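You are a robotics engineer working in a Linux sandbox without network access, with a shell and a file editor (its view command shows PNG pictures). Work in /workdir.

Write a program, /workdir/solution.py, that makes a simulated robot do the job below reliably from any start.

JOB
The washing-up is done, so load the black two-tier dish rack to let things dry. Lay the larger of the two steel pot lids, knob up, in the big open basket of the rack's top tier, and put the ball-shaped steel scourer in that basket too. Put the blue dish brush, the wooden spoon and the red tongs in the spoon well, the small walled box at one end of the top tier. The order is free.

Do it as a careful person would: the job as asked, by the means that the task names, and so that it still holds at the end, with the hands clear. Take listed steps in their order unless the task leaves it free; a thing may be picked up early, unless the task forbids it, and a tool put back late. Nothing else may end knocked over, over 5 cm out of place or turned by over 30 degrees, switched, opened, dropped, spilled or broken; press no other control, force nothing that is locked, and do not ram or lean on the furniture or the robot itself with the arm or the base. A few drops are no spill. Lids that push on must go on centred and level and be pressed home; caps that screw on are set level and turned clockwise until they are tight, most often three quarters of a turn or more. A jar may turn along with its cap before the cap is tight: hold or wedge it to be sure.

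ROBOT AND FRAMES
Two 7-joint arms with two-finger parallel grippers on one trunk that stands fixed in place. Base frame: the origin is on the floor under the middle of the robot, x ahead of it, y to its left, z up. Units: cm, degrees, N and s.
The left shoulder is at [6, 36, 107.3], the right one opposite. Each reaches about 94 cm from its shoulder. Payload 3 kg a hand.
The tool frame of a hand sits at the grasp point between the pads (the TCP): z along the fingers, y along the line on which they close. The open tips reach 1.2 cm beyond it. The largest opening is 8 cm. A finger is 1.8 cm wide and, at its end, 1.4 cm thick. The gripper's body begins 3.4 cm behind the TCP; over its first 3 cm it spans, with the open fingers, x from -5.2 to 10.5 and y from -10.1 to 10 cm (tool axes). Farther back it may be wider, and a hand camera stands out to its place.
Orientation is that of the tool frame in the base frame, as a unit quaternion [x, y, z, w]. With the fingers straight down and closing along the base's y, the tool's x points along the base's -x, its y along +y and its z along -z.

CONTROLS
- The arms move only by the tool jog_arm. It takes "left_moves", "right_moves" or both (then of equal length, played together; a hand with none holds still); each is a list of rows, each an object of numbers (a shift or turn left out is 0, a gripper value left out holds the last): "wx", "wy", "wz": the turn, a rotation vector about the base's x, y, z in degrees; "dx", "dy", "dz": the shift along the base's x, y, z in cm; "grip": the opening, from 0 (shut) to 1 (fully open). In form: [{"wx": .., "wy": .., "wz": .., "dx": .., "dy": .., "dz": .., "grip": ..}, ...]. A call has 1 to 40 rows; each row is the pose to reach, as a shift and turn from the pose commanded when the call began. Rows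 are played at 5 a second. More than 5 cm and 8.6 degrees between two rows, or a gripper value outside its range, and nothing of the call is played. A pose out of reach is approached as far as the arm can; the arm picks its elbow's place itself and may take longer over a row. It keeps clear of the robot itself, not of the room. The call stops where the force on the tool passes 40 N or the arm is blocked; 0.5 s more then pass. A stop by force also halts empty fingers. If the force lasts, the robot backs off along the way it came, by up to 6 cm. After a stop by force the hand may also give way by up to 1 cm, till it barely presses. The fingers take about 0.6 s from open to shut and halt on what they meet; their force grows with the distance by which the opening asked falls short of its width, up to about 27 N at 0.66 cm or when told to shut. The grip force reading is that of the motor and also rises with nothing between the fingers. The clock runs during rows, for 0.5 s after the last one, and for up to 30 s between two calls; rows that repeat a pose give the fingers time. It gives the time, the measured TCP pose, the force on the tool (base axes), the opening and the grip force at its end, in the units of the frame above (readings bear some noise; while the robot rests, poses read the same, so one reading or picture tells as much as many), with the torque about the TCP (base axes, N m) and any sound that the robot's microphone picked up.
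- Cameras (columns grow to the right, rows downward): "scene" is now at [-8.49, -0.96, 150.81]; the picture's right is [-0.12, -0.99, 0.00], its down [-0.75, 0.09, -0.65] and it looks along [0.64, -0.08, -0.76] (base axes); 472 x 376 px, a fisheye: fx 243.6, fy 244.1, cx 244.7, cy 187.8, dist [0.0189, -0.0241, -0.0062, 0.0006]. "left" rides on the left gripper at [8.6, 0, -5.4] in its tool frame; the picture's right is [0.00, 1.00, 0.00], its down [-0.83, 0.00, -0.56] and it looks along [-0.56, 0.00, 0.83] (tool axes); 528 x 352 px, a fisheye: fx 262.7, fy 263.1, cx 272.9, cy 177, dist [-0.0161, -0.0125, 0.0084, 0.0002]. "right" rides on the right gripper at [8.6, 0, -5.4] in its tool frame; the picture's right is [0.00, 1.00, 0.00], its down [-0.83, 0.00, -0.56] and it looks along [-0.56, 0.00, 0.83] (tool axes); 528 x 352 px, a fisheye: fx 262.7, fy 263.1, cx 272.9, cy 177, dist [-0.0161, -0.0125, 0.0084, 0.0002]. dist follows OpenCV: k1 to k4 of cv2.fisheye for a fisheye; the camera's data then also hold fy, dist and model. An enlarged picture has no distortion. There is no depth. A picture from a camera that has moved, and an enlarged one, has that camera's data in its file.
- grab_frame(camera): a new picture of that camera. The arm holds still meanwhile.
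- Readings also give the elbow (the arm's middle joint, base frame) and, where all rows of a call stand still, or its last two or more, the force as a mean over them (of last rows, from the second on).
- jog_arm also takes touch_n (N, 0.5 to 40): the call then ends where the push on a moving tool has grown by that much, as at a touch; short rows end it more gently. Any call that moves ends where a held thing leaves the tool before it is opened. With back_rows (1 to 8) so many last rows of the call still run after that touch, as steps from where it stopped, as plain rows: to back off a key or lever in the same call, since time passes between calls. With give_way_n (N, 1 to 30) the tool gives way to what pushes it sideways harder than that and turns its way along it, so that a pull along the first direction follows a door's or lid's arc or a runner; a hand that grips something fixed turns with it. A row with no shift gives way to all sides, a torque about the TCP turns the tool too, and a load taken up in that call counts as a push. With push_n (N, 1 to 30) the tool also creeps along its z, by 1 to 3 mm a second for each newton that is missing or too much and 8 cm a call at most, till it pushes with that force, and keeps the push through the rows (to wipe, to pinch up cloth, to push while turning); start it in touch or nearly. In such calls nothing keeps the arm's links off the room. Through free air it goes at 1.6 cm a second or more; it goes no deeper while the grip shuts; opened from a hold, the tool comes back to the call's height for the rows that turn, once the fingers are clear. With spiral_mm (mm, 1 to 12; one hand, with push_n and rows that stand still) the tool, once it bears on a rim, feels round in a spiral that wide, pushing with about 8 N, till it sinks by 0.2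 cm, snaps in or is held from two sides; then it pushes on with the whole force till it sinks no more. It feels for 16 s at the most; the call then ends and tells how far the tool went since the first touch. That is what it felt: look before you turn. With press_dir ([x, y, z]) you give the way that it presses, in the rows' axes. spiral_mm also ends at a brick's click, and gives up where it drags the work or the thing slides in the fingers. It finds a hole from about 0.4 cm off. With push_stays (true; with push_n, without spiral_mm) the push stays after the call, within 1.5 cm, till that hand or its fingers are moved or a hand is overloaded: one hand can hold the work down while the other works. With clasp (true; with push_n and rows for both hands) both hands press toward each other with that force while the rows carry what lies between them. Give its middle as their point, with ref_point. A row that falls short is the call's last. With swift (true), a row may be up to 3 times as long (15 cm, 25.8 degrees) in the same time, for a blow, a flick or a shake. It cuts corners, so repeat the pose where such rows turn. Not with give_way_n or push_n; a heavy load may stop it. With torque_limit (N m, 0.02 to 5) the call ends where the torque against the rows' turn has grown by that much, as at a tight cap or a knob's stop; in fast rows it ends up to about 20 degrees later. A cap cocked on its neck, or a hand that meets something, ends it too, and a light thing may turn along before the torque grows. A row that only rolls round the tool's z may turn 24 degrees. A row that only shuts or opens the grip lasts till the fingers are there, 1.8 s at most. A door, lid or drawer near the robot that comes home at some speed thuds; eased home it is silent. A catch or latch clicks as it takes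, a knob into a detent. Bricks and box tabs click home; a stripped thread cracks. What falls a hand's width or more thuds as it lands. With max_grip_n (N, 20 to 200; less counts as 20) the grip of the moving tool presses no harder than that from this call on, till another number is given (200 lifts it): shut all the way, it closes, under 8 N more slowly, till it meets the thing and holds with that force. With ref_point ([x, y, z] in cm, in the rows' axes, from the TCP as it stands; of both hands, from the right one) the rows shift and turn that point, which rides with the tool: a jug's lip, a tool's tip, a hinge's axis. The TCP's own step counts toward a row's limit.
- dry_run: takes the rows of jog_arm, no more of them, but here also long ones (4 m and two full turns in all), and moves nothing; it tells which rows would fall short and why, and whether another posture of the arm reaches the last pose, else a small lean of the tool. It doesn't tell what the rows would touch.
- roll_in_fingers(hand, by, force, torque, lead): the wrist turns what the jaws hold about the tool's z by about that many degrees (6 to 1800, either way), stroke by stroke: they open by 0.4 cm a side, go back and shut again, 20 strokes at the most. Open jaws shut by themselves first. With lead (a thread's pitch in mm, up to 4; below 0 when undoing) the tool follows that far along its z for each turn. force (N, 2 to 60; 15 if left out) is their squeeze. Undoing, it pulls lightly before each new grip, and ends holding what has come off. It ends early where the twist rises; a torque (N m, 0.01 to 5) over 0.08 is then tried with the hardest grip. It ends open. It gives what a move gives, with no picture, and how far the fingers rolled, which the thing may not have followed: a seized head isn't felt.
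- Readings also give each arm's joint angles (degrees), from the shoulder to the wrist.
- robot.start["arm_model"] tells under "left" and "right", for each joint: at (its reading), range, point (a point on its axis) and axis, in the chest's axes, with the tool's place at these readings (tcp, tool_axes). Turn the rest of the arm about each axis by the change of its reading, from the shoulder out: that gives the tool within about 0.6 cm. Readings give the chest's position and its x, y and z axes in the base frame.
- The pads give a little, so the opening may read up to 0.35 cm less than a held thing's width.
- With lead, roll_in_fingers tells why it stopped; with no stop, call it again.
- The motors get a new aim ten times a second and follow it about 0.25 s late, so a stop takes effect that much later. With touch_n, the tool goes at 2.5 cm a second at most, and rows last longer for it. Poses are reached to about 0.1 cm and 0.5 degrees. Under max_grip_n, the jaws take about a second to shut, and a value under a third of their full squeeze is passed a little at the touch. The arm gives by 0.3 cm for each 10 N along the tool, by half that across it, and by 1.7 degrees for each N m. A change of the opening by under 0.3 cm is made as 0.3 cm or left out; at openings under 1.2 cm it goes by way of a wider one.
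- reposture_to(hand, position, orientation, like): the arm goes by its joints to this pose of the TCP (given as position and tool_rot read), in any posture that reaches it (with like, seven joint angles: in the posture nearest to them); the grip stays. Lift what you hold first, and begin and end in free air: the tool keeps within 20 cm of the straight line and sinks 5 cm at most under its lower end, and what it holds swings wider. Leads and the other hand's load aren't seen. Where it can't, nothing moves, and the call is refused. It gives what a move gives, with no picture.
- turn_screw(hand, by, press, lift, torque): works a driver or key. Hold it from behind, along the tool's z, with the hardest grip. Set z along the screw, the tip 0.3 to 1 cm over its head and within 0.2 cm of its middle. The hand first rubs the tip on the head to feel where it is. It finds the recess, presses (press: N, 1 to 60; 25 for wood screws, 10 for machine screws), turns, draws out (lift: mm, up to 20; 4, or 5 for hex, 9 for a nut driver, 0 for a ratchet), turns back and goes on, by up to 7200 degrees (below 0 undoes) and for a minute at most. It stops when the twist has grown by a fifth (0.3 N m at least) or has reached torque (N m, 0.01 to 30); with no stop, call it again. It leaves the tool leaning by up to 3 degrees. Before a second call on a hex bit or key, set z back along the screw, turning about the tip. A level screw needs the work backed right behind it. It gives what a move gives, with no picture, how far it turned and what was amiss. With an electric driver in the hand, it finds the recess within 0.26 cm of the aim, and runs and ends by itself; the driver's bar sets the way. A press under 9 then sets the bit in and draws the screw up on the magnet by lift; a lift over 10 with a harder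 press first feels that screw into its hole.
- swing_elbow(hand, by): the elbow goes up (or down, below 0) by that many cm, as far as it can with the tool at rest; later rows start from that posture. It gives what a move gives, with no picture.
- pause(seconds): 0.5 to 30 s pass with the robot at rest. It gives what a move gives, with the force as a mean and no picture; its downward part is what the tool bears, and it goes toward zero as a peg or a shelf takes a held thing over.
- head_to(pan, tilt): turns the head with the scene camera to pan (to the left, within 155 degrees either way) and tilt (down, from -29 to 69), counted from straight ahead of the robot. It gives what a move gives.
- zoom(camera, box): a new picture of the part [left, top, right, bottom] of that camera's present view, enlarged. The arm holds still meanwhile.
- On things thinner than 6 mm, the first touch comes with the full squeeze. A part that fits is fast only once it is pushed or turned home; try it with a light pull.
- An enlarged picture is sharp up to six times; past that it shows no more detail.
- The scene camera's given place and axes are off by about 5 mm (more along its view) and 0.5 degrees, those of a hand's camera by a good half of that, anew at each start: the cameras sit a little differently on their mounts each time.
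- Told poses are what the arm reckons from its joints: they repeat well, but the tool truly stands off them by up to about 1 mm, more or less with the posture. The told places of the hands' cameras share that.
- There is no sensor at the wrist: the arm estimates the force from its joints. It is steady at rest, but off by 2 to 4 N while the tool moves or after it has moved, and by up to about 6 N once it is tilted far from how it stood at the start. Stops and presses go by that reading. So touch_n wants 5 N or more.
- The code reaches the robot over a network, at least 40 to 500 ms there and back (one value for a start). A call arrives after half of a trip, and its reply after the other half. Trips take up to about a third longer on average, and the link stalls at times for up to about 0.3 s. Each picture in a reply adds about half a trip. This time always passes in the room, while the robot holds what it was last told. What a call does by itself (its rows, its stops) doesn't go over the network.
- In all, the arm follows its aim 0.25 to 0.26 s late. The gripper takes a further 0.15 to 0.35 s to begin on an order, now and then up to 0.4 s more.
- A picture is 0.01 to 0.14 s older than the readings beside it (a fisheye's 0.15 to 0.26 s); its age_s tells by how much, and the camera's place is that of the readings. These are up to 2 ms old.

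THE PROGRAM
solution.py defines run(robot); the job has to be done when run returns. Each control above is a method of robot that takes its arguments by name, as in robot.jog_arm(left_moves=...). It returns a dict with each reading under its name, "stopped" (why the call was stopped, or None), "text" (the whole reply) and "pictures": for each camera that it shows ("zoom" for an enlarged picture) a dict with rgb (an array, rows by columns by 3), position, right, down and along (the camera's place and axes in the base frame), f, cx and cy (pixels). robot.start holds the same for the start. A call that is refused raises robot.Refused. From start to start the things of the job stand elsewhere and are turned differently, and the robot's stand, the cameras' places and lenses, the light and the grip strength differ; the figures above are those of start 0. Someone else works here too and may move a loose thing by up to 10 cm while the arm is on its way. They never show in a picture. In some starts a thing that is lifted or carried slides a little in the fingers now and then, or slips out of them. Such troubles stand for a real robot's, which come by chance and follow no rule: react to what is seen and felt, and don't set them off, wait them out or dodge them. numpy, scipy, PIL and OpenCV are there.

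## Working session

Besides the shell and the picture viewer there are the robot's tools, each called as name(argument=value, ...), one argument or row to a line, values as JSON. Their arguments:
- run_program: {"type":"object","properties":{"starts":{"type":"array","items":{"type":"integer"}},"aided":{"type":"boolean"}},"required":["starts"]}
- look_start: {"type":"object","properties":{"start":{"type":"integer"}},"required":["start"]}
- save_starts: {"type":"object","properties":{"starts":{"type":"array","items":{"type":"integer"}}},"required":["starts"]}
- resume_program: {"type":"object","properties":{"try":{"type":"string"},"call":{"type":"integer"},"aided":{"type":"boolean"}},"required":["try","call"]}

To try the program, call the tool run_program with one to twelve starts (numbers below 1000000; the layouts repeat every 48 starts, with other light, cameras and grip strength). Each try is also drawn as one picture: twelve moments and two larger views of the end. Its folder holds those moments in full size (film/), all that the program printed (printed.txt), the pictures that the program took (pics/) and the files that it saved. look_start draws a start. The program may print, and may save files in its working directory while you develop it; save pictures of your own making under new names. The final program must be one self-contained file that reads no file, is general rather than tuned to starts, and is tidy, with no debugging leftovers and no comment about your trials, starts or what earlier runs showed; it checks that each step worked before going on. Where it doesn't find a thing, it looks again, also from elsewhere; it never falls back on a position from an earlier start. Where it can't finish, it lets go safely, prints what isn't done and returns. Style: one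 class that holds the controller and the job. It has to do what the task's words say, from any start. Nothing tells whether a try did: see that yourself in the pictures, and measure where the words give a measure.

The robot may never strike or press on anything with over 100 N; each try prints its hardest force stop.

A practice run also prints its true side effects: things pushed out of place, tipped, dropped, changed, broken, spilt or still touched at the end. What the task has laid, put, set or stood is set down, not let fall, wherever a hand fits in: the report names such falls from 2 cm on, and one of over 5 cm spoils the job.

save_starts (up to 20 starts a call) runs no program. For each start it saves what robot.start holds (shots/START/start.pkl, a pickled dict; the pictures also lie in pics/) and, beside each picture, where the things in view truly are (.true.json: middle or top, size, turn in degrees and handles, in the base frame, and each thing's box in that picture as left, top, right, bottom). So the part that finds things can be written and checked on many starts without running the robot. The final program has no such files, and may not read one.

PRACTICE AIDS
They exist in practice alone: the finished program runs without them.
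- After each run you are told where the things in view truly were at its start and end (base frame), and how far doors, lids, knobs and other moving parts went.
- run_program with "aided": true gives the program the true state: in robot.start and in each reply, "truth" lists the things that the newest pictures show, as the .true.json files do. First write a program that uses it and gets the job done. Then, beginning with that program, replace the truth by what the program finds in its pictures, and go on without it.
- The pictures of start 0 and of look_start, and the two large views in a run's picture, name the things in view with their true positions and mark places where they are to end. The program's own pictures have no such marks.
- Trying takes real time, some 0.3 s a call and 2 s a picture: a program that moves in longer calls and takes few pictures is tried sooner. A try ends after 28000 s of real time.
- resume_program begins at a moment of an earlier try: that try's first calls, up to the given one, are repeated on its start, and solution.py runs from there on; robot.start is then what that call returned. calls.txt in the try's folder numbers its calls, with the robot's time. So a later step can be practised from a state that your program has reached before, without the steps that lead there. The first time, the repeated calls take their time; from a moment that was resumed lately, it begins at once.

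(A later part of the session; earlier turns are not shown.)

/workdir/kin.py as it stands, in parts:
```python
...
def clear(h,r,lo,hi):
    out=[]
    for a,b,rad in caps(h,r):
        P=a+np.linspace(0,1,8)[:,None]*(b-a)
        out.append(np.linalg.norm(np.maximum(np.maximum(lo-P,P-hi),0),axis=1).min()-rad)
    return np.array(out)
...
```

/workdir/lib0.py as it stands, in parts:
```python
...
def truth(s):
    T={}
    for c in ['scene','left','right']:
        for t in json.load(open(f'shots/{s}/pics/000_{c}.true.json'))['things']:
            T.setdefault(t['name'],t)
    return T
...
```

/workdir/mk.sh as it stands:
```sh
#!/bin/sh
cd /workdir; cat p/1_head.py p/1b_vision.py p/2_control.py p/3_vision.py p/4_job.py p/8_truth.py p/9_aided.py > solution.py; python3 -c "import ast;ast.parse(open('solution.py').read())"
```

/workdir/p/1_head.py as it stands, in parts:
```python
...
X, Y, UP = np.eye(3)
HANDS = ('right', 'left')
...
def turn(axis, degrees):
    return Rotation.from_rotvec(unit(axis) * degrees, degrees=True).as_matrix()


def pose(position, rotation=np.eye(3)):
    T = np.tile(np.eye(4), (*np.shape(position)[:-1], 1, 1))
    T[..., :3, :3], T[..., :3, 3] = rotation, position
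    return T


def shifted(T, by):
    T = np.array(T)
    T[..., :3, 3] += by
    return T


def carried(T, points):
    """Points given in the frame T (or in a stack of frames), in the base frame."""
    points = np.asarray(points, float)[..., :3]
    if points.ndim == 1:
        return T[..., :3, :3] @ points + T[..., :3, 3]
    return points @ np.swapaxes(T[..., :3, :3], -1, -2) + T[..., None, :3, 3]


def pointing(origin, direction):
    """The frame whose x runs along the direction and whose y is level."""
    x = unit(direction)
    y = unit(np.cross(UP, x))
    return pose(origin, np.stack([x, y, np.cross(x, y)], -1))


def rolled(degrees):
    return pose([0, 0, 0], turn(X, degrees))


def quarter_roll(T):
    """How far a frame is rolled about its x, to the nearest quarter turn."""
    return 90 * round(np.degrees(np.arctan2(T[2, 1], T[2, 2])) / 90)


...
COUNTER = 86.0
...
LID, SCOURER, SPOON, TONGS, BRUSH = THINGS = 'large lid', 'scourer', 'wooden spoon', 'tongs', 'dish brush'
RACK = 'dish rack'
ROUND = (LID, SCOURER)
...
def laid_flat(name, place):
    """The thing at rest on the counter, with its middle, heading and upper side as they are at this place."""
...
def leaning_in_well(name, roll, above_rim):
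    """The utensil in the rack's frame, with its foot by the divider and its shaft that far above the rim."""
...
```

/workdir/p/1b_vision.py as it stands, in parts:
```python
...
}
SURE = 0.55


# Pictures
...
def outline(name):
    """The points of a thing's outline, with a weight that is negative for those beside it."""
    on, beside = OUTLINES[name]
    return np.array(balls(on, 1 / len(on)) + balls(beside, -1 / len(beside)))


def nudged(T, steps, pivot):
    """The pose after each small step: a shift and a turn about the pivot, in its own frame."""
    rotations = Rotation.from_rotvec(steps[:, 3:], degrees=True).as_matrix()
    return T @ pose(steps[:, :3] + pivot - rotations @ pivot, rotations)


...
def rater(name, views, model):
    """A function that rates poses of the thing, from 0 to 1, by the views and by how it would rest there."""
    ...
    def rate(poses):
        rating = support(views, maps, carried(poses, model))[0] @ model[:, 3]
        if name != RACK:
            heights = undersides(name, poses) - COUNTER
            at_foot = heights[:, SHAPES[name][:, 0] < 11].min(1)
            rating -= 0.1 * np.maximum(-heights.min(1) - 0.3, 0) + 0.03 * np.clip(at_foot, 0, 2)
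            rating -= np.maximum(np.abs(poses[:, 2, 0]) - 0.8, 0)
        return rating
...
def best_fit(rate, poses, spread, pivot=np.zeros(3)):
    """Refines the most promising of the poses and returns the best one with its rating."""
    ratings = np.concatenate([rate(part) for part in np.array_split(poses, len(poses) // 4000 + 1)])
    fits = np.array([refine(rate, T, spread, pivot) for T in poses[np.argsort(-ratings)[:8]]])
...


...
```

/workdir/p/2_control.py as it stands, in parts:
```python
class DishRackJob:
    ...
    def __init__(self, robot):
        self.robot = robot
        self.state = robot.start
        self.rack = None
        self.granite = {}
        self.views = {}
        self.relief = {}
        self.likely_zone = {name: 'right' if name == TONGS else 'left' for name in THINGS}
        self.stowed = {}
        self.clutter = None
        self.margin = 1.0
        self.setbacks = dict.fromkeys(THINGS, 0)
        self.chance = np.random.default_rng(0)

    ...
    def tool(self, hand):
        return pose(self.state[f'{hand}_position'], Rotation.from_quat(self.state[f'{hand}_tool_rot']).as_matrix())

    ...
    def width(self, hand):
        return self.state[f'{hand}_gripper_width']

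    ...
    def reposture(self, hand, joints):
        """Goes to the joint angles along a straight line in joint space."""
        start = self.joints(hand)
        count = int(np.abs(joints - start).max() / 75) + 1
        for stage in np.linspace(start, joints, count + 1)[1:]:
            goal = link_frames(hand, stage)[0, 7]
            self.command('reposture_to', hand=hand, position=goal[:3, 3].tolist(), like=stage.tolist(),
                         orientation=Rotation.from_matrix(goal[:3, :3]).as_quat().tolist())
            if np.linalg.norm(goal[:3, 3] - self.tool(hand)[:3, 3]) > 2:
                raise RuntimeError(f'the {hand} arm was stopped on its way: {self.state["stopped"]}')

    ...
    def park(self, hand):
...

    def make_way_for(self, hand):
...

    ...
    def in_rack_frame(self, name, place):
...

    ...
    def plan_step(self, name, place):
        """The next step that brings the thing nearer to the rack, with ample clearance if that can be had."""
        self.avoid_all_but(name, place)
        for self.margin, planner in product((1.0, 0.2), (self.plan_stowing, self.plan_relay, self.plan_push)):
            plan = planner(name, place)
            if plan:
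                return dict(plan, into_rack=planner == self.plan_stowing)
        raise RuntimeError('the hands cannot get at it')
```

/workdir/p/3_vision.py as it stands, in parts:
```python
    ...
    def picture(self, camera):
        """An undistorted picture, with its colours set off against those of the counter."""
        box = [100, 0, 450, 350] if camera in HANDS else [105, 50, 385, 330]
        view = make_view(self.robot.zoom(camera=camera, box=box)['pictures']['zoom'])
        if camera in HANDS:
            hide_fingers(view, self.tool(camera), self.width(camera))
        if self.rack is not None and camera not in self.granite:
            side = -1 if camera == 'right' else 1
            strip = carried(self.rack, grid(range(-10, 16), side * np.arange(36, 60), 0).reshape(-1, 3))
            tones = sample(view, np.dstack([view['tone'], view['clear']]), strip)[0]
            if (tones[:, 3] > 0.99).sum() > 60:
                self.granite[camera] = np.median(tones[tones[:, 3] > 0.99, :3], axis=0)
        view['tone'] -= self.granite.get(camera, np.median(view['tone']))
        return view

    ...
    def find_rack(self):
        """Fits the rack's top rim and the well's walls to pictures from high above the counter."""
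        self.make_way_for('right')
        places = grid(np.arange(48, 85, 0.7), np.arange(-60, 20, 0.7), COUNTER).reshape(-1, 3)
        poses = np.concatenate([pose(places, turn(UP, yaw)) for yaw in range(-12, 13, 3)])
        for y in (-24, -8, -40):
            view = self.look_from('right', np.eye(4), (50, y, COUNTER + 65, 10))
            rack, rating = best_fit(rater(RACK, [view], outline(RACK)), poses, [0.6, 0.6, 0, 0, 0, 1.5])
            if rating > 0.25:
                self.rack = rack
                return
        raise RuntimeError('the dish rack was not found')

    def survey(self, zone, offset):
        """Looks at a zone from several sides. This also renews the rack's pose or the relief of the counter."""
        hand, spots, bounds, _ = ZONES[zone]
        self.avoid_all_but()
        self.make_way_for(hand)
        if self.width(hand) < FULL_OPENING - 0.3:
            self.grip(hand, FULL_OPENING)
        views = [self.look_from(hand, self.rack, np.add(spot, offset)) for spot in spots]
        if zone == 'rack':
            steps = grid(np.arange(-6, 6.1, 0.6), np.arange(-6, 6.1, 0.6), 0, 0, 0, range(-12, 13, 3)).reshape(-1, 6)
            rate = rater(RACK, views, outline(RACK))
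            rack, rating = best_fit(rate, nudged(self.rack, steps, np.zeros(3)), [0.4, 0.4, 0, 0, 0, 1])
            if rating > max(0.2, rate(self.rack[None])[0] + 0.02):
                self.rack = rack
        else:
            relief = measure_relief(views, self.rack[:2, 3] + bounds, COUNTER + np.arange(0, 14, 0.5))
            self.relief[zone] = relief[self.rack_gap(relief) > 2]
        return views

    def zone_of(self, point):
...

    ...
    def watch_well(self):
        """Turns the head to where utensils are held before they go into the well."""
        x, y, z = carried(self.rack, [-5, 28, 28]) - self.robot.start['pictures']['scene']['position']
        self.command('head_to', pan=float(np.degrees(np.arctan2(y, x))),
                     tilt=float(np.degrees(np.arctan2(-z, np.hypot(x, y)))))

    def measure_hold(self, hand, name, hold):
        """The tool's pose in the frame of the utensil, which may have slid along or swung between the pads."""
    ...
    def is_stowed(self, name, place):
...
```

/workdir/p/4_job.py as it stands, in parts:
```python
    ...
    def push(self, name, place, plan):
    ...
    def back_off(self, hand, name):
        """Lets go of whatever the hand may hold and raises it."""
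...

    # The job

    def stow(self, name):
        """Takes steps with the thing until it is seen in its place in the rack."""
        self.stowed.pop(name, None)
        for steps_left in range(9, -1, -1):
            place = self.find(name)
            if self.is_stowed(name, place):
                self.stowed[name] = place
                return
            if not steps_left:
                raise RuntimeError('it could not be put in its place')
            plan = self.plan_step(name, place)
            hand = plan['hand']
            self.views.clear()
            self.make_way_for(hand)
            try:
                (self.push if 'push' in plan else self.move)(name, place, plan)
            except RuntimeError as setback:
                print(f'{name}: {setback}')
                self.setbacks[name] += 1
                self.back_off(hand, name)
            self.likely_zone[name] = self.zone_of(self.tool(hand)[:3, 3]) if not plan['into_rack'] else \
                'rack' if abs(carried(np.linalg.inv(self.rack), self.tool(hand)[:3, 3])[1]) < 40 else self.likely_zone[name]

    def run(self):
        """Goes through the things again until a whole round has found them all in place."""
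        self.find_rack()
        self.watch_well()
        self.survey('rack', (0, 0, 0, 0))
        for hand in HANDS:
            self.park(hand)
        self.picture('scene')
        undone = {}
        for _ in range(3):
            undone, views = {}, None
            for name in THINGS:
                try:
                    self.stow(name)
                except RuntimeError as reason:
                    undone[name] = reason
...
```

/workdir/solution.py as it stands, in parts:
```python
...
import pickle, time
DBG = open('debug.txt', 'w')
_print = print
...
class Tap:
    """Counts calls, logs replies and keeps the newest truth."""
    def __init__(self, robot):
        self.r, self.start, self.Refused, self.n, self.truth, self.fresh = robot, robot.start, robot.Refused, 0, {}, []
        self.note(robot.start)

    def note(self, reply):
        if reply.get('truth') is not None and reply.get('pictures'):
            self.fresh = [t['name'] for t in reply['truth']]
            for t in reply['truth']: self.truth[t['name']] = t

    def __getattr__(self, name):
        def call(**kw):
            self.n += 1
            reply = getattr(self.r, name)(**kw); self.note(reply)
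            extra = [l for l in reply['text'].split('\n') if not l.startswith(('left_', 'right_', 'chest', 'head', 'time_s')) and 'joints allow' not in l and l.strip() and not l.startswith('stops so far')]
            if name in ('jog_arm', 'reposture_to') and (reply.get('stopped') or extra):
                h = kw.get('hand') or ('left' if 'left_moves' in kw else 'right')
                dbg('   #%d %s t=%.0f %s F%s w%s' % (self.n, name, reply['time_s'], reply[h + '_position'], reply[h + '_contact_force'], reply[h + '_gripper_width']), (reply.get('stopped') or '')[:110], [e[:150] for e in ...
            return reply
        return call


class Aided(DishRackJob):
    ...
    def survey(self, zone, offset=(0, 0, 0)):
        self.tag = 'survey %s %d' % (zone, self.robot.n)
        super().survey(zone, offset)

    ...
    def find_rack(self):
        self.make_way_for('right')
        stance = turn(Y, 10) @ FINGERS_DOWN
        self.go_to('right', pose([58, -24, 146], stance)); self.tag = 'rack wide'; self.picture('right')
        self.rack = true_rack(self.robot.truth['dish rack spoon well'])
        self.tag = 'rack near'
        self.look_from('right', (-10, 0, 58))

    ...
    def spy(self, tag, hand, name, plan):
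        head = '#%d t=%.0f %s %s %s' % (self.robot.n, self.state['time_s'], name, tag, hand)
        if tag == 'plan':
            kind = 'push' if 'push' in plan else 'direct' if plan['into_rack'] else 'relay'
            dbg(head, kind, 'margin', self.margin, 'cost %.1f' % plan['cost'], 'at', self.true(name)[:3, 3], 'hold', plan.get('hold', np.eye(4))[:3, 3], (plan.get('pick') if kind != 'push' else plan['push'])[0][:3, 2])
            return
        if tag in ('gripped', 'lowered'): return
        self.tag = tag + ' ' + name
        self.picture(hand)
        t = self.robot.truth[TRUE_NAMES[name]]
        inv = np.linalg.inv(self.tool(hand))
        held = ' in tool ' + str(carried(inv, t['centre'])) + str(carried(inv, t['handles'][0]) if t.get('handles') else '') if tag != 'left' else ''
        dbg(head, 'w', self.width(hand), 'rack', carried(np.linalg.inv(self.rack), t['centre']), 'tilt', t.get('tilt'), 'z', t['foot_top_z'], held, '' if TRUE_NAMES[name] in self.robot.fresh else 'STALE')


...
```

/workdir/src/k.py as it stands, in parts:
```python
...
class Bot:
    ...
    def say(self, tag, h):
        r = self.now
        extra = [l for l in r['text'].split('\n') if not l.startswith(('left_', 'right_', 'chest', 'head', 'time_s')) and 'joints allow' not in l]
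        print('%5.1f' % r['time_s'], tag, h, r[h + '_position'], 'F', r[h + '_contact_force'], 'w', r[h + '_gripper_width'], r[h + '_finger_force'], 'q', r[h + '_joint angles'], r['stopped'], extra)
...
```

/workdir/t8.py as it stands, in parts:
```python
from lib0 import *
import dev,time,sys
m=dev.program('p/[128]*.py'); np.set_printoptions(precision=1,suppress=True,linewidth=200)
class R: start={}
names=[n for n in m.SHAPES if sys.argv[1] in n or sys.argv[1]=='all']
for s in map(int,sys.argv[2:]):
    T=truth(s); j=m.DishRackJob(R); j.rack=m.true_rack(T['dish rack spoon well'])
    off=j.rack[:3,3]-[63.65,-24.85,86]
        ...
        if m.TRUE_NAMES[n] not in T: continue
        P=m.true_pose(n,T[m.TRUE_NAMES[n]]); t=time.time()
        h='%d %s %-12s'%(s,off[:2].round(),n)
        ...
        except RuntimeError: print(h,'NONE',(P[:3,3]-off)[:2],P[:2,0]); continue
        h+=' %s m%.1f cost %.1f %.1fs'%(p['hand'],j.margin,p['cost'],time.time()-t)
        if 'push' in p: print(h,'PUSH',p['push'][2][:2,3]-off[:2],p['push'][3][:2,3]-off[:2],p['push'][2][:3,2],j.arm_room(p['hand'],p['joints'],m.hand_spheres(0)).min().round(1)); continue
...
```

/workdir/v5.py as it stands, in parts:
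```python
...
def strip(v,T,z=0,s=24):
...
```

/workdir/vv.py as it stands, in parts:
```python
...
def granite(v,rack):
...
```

```bash
cd /workdir; python3 - <<'E'
s=open('p/4_job.py').read()
i=s.index("    # The job")
s=s[:i]+'''    # The job

    def take_step(self, name, place):
        plan = self.plan_step(name, place)
        hand = plan['hand']
        self.steps[name] += 1
        self.views.clear()
        self.make_way_for(hand)
        try:
            if 'push' in plan:
                self.push(name, place, plan)
            else:
                self.move(name, place, plan)
                self.likely_zone[name] = self.zone_of(plan['put'][0][:3, 3])
        except RuntimeError as setback:
            print(f'{name}: {setback}')
            self.setbacks[name] += 1
            self.likely_zone[name] = self.zone_of(self.tool(hand)[:3, 3])
            self.back_off(hand, name)

    def stow(self, name):
        """Takes steps with the thing until it is seen in its place in the rack."""
        self.stowed.pop(name, None)
        place = self.find(name)
        while not self.is_stowed(name, place):
            if self.steps[name] >= MOST_STEPS:
                raise RuntimeError('it could not be put in its place')
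            self.take_step(name, place)
            place = self.find(name)
        self.stowed[name] = place

    def load_rack(self):
        """Goes through the things until a whole round has needed no handling. Returns what is not done, and why."""
        while True:
            undone, steps_before = {}, sum(self.steps.values())
            for name in THINGS:
                try:
                    self.stow(name)
                except RuntimeError as reason:
                    undone[name] = reason
            if sum(self.steps.values()) == steps_before:
                return undone

    def run(self):
        try:
            self.find_rack()
            self.watch_well()
            undone = self.load_rack()
        except RuntimeError as reason:
            undone = dict.fromkeys(THINGS, reason)
        for hand in HANDS:
            try:
                self.park(hand)
            except RuntimeError as reason:
                undone[f'drawing back the {hand} hand'] = reason
        for what, reason in undone.items():
            print(f'Not done: {what}: {reason}')
        if not undone:
            print('The rack is loaded.')
'''
open('p/4_job.py','w').write(s)
s=open('p/2_control.py').read()
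s=s.replace("        self.setbacks = dict","        self.steps = dict.fromkeys(THINGS, 0)\n        self.setbacks = dict")
open('p/2_control.py','w').write(s)
s=open('p/1b_vision.py').read()
s=s.replace("SURE = 0.55\n","SURE = 0.55\nMOST_STEPS = 12\n")
open('p/1b_vision.py','w').write(s)
s=open('p/3_vision.py').read()
s=s.replace('''            rate = rater(RACK, views, outline(RACK))
            rack, rating = best_fit(rate, nudged(self.rack, steps, np.zeros(3)), [0.4, 0.4, 0, 0, 0, 1])
            if rating > max(0.2, rate(self.rack[None])[0] + 0.02):''','''            rate = rater(RACK, views, outline(RACK))
            rack, rating = best_fit(rate, nudged(self.rack, steps, np.zeros(3)), [0.4, 0.4, 0, 0, 0, 1])
            if rating > 0.2:''')
s=s.replace('''                self.rack = rack
                return
''','''                self.rack = rack
                self.survey('rack', np.zeros(4))
                return
''')
s=s.replace('''np.hypot(x, y)))))
''','''np.hypot(x, y)))))
        self.picture('scene')
''').replace('''"""Turns the head to where utensils are held before they go into the well."""''','''"""Turns the head to where utensils are held before they go into the well, and notes the counter's colour."""''')
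open('p/3_vision.py','w').write(s)
E
cat > p/8_truth.py <<'E'


TRUE_NAMES = {LID: 'large steel lid', SCOURER: 'steel scourer', TONGS: 'tongs', SPOON: 'wooden spoon', BRUSH: 'dish brush'}
HANDLE = {SPOON: [20.85, 0, 0], BRUSH: [19, 0, 0], TONGS: [11.4, 0, 0], LID: [0, 0, 5], SCOURER: [0, 0, 1.75]}


def true_pose(name, t, roll=0):
    p = np.array((t.get('handles') or [t['centre']])[0]); d = turn(UP, t['yaw'])[:, 0] * (1 if name == TONGS else -1)
    return laid_flat(name, pointing(p, d) @ rolled(roll) @ pose(-np.array(HANDLE[name])))


def true_rack(w):
    c = w.get('centre') or w.get('top')
    R = turn(UP, w['yaw'] + 180)
    return pose(np.array([c[0], c[1], COUNTER]) - R @ [-4.7, 15.05, 0], R)
E
cat > p/9_aided.py <<'E'


import pickle, time
DBG = open('debug.txt', 'w')
_print = print
def dbg(*a): _print(*a, file=DBG, flush=True)
def print(*a): _print(*a); dbg('!!', *a)


class Tap:
    """Counts calls, logs replies and keeps the newest truth."""
    def __init__(self, robot):
        self.r, self.start, self.Refused, self.n, self.truth, self.fresh = robot, robot.start, robot.Refused, 0, {}, []
        self.note(robot.start)

    def note(self, reply):
        if reply.get('pictures'): self.shot = reply['pictures'].get('zoom')
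        if reply.get('truth') is not None and reply.get('pictures'):
            self.fresh = [t['name'] for t in reply['truth']]
            for t in reply['truth']: self.truth[t['name']] = t

    def __getattr__(self, name):
        def call(**kw):
            self.n += 1
            reply = getattr(self.r, name)(**kw); self.note(reply)
            extra = [l for l in reply['text'].split('\n') if not l.startswith(('left_', 'right_', 'chest', 'head', 'time_s')) and 'joints allow' not in l and l.strip() and not l.startswith('stops so far')]
            if name in ('jog_arm', 'reposture_to') and (reply.get('stopped') or extra):
                h = kw.get('hand') or ('left' if 'left_moves' in kw else 'right')
                why = (reply.get('stopped') or '').split('): ')[-1][:45].replace('the force on the tool changed by as much as w', 'touch')
                dbg('   #%d %s t=%.0f %s w%s' % (self.n, name[:4], reply['time_s'], reply[h + '_position'], reply[h + '_gripper_width']), why, *[e[:150] for e in extra if not e.startswith('stopped')])
            return reply
        return call


class Logged(DishRackJob):
    def __init__(self, robot):
        super().__init__(Tap(robot)); self.log = []; self.tag = 'rack wide'
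        np.set_printoptions(precision=1, suppress=True, linewidth=200)

    def say(self, *a): dbg('#%d t=%.0f' % (self.robot.n, self.state['time_s']), *a)

    def picture(self, camera):
        view = super().picture(camera); shot = self.robot.shot; hand = camera if camera in HANDS else getattr(self, 'busy', 'left')
        self.log.append(dict(tag=self.tag, n=self.robot.n, hand=camera, tool=self.tool(hand), width=self.width(hand), truth=dict(self.robot.truth), fresh=self.robot.fresh,
                             rack=self.rack, extra=getattr(self, 'extra', None), granite=self.granite.get(camera),
                             shot={k: v for k, v in shot.items() if k != 'rgb'}, png=cv2.imencode('.png', np.asarray(shot['rgb']))[1]))
        return view

    def survey(self, zone, offset):
        self.tag = 'survey %s %d' % (zone, self.robot.n)
        views = super().survey(zone, offset); w = self.robot.truth.get('dish rack spoon well'); self.tag = 'other'
        if zone == 'rack':
            now = np.r_[self.rack[:2, 3], np.degrees(np.arcsin(self.rack[1, 0]))]
            if np.abs(now - getattr(self, 'told', 0)).max() > 0.5:
                self.told = now; self.say('rack', now, *(['true', true_rack(w)[:2, 3], w['yaw']] if w else []))
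        return views

    def off(self, name, place):
        t = self.robot.truth.get(TRUE_NAMES[name])
        return 'err %s' % (carried(place, HANDLE[name]) - (t.get('handles') or [t['centre']])[0]) if t else ''

    def find(self, name):
        place = super().find(name); t = self.robot.truth.get(TRUE_NAMES[name]); ok = self.is_stowed(name, place)
        if not (ok and name in getattr(self, 'said', {})):
            self.say('found', name, self.in_rack_frame(name, place), 'dir', place[:3, 0] if name not in ROUND else place[:3, 2], 'roll', quarter_roll(place), self.off(name, place),
                     *(['STOWED', carried(np.linalg.inv(self.rack), t['centre']) if t else '', t and t['tilt']] if ok else []))
        if ok: self.said = {**getattr(self, 'said', {}), name: 1}
        return place

    def recheck(self, hand, name, place):
        self.tag = 'hover ' + name; self.extra = place
        move = super().recheck(hand, name, place)
        dbg('   hover', carried(move @ place, HANDLE[name]) - carried(place, HANDLE[name]), self.off(name, move @ place))
        return move

    def measure_hold(self, hand, name, hold):
        self.tag = 'held ' + name; self.extra = hold; self.busy = hand
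        new = super().measure_hold(hand, name, hold)
        dbg('   held w', self.width(hand), 'foot moved', np.linalg.inv(new)[:3, 3] - np.linalg.inv(hold)[:3, 3], self.off(name, self.tool(hand) @ np.linalg.inv(hold)), self.off(name, self.tool(hand) @ np.linalg.inv(new)))
        return new

    def plan_step(self, name, place):
        t0 = time.time(); plan = super().plan_step(name, place)
        kind = 'push' if 'push' in plan else 'direct' if plan['into_rack'] else 'relay'
        dbg('   plan', plan['hand'], kind, 'm', self.margin, 'cost %.1f' % plan['cost'], 'hold', plan.get('hold', np.eye(4))[:3, 3], 'z', (plan.get('pick') if kind != 'push' else plan['push'][2:])[0][:3, 2], *(['put', plan['put'][0][:3, 3]] if kind != 'push' else []), '%.0fs' % (time.time() - t0))
        return plan


def run(robot):
    job = Logged(robot)
    try:
        job.run()
    finally:
        pickle.dump(job.log, open('log.pkl', 'wb'))
E
./mk.sh; sed -i "s/j.relief=np.array(\(.*\))+off/j.relief={'left':np.array(\1)+off}/" t8.py
python3 - <<'E'
s=open('/workdir/t8.py').read()
s=s.replace("P=m.true_pose(n,T[m.TRUE_NAMES[n]]); t=time.time()","""P=m.true_pose(n,T[m.TRUE_NAMES[n]],int(os.environ.get('ROLL',0))); t=time.time()
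        j.stowed={k:j.rack@(m.pose([1,-3.6,22.2]) if k==m.LID else m.pose([1,-17.5,17.6]) if k==m.SCOURER else m.shifted(m.leaning_in_well(k,0,0),[0,-0.8,0])) for k in m.THINGS[:m.THINGS.index(n)]}""").replace("import dev,time,sys","import dev,time,sys,os").replace("names=[n for n in m.SHAPES","names=[n for n in m.THINGS")
open('/workdir/t8.py','w').write(s)
E
python3 t8.py all 0 3 | cut -c1-200
```

```text
0 [0. 0.] large lid    right m1.0 cost 1.2 0.2s DIRECT room 4.3 3.8 hold [0. 0. 5.] z [ 0.  0. -1.] [ 0.  0. -1.] 
0 [0. 0.] scourer      right m1.0 cost 9.7 0.1s DIRECT room 5.0 1.2 hold [0.  0.  2.5] z [ 0.2  0.2 -1. ] [ 0.  -0.3 -1. ] 
0 [0. 0.] wooden spoon left m1.0 cost 4.8 0.1s DIRECT room 2.8 5.0 hold [21.   0.   0.7] z [ 0.  0. -1.] [-0.   0.7 -0.7] 
0 [0. 0.] tongs        right m1.0 cost 4.0 0.2s DIRECT room 4.2 3.5 hold [18.4  2.4  0.5] z [ 0.1  0.3 -1. ] [-0.1  0.5 -0.8] 
0 [0. 0.] dish brush   left m1.0 cost 10.6 5.5s RELAY1 room 1.8 4.7 hold [19.   0.1  0.8] z [ 0.2 -0.1 -1. ] [ 0.1  0.2 -1. ] (array([80.2, 22.1]), array([-1.,  0.]))
3 [5. 0.] large lid    right m1.0 cost 3.3 0.2s DIRECT room 5.0 4.5 hold [0. 0. 5.] z [ 0.3 -0.1 -1. ] [ 0.2 -0.2 -1. ] 
3 [5. 0.] scourer      left m1.0 cost 0.5 5.2s RELAY1 room 5.0 5.0 hold [0.  0.  2.5] z [ 0.  0. -1.] [ 0.  0. -1.] (array([62.7, 14.1]), array([ 0.9, -0.5]))
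3 [5. 0.] wooden spoon left m1.0 cost 5.1 0.1s DIRECT room 2.7 5.0 hold [21.   0.   0.7] z [ 0.  0. -1.] [ 0.2  0.7 -0.7] 
3 [5. 0.] tongs        right m1.0 cost 5.2 0.2s DIRECT room 3.2 4.8 hold [18.6 -2.4  1. ] z [-0.2  0.3 -0.9] [-0.   0.5 -0.9] 
3 [5. 0.] dish brush   left m1.0 cost 10.9 5.5s RELAY1 room 1.7 4.7 hold [19.   0.1  0.8] z [ 0.2 -0.1 -1. ] [ 0.1  0.2 -1. ] (array([80.2, 22.1]), array([-1.,  0.]))
```

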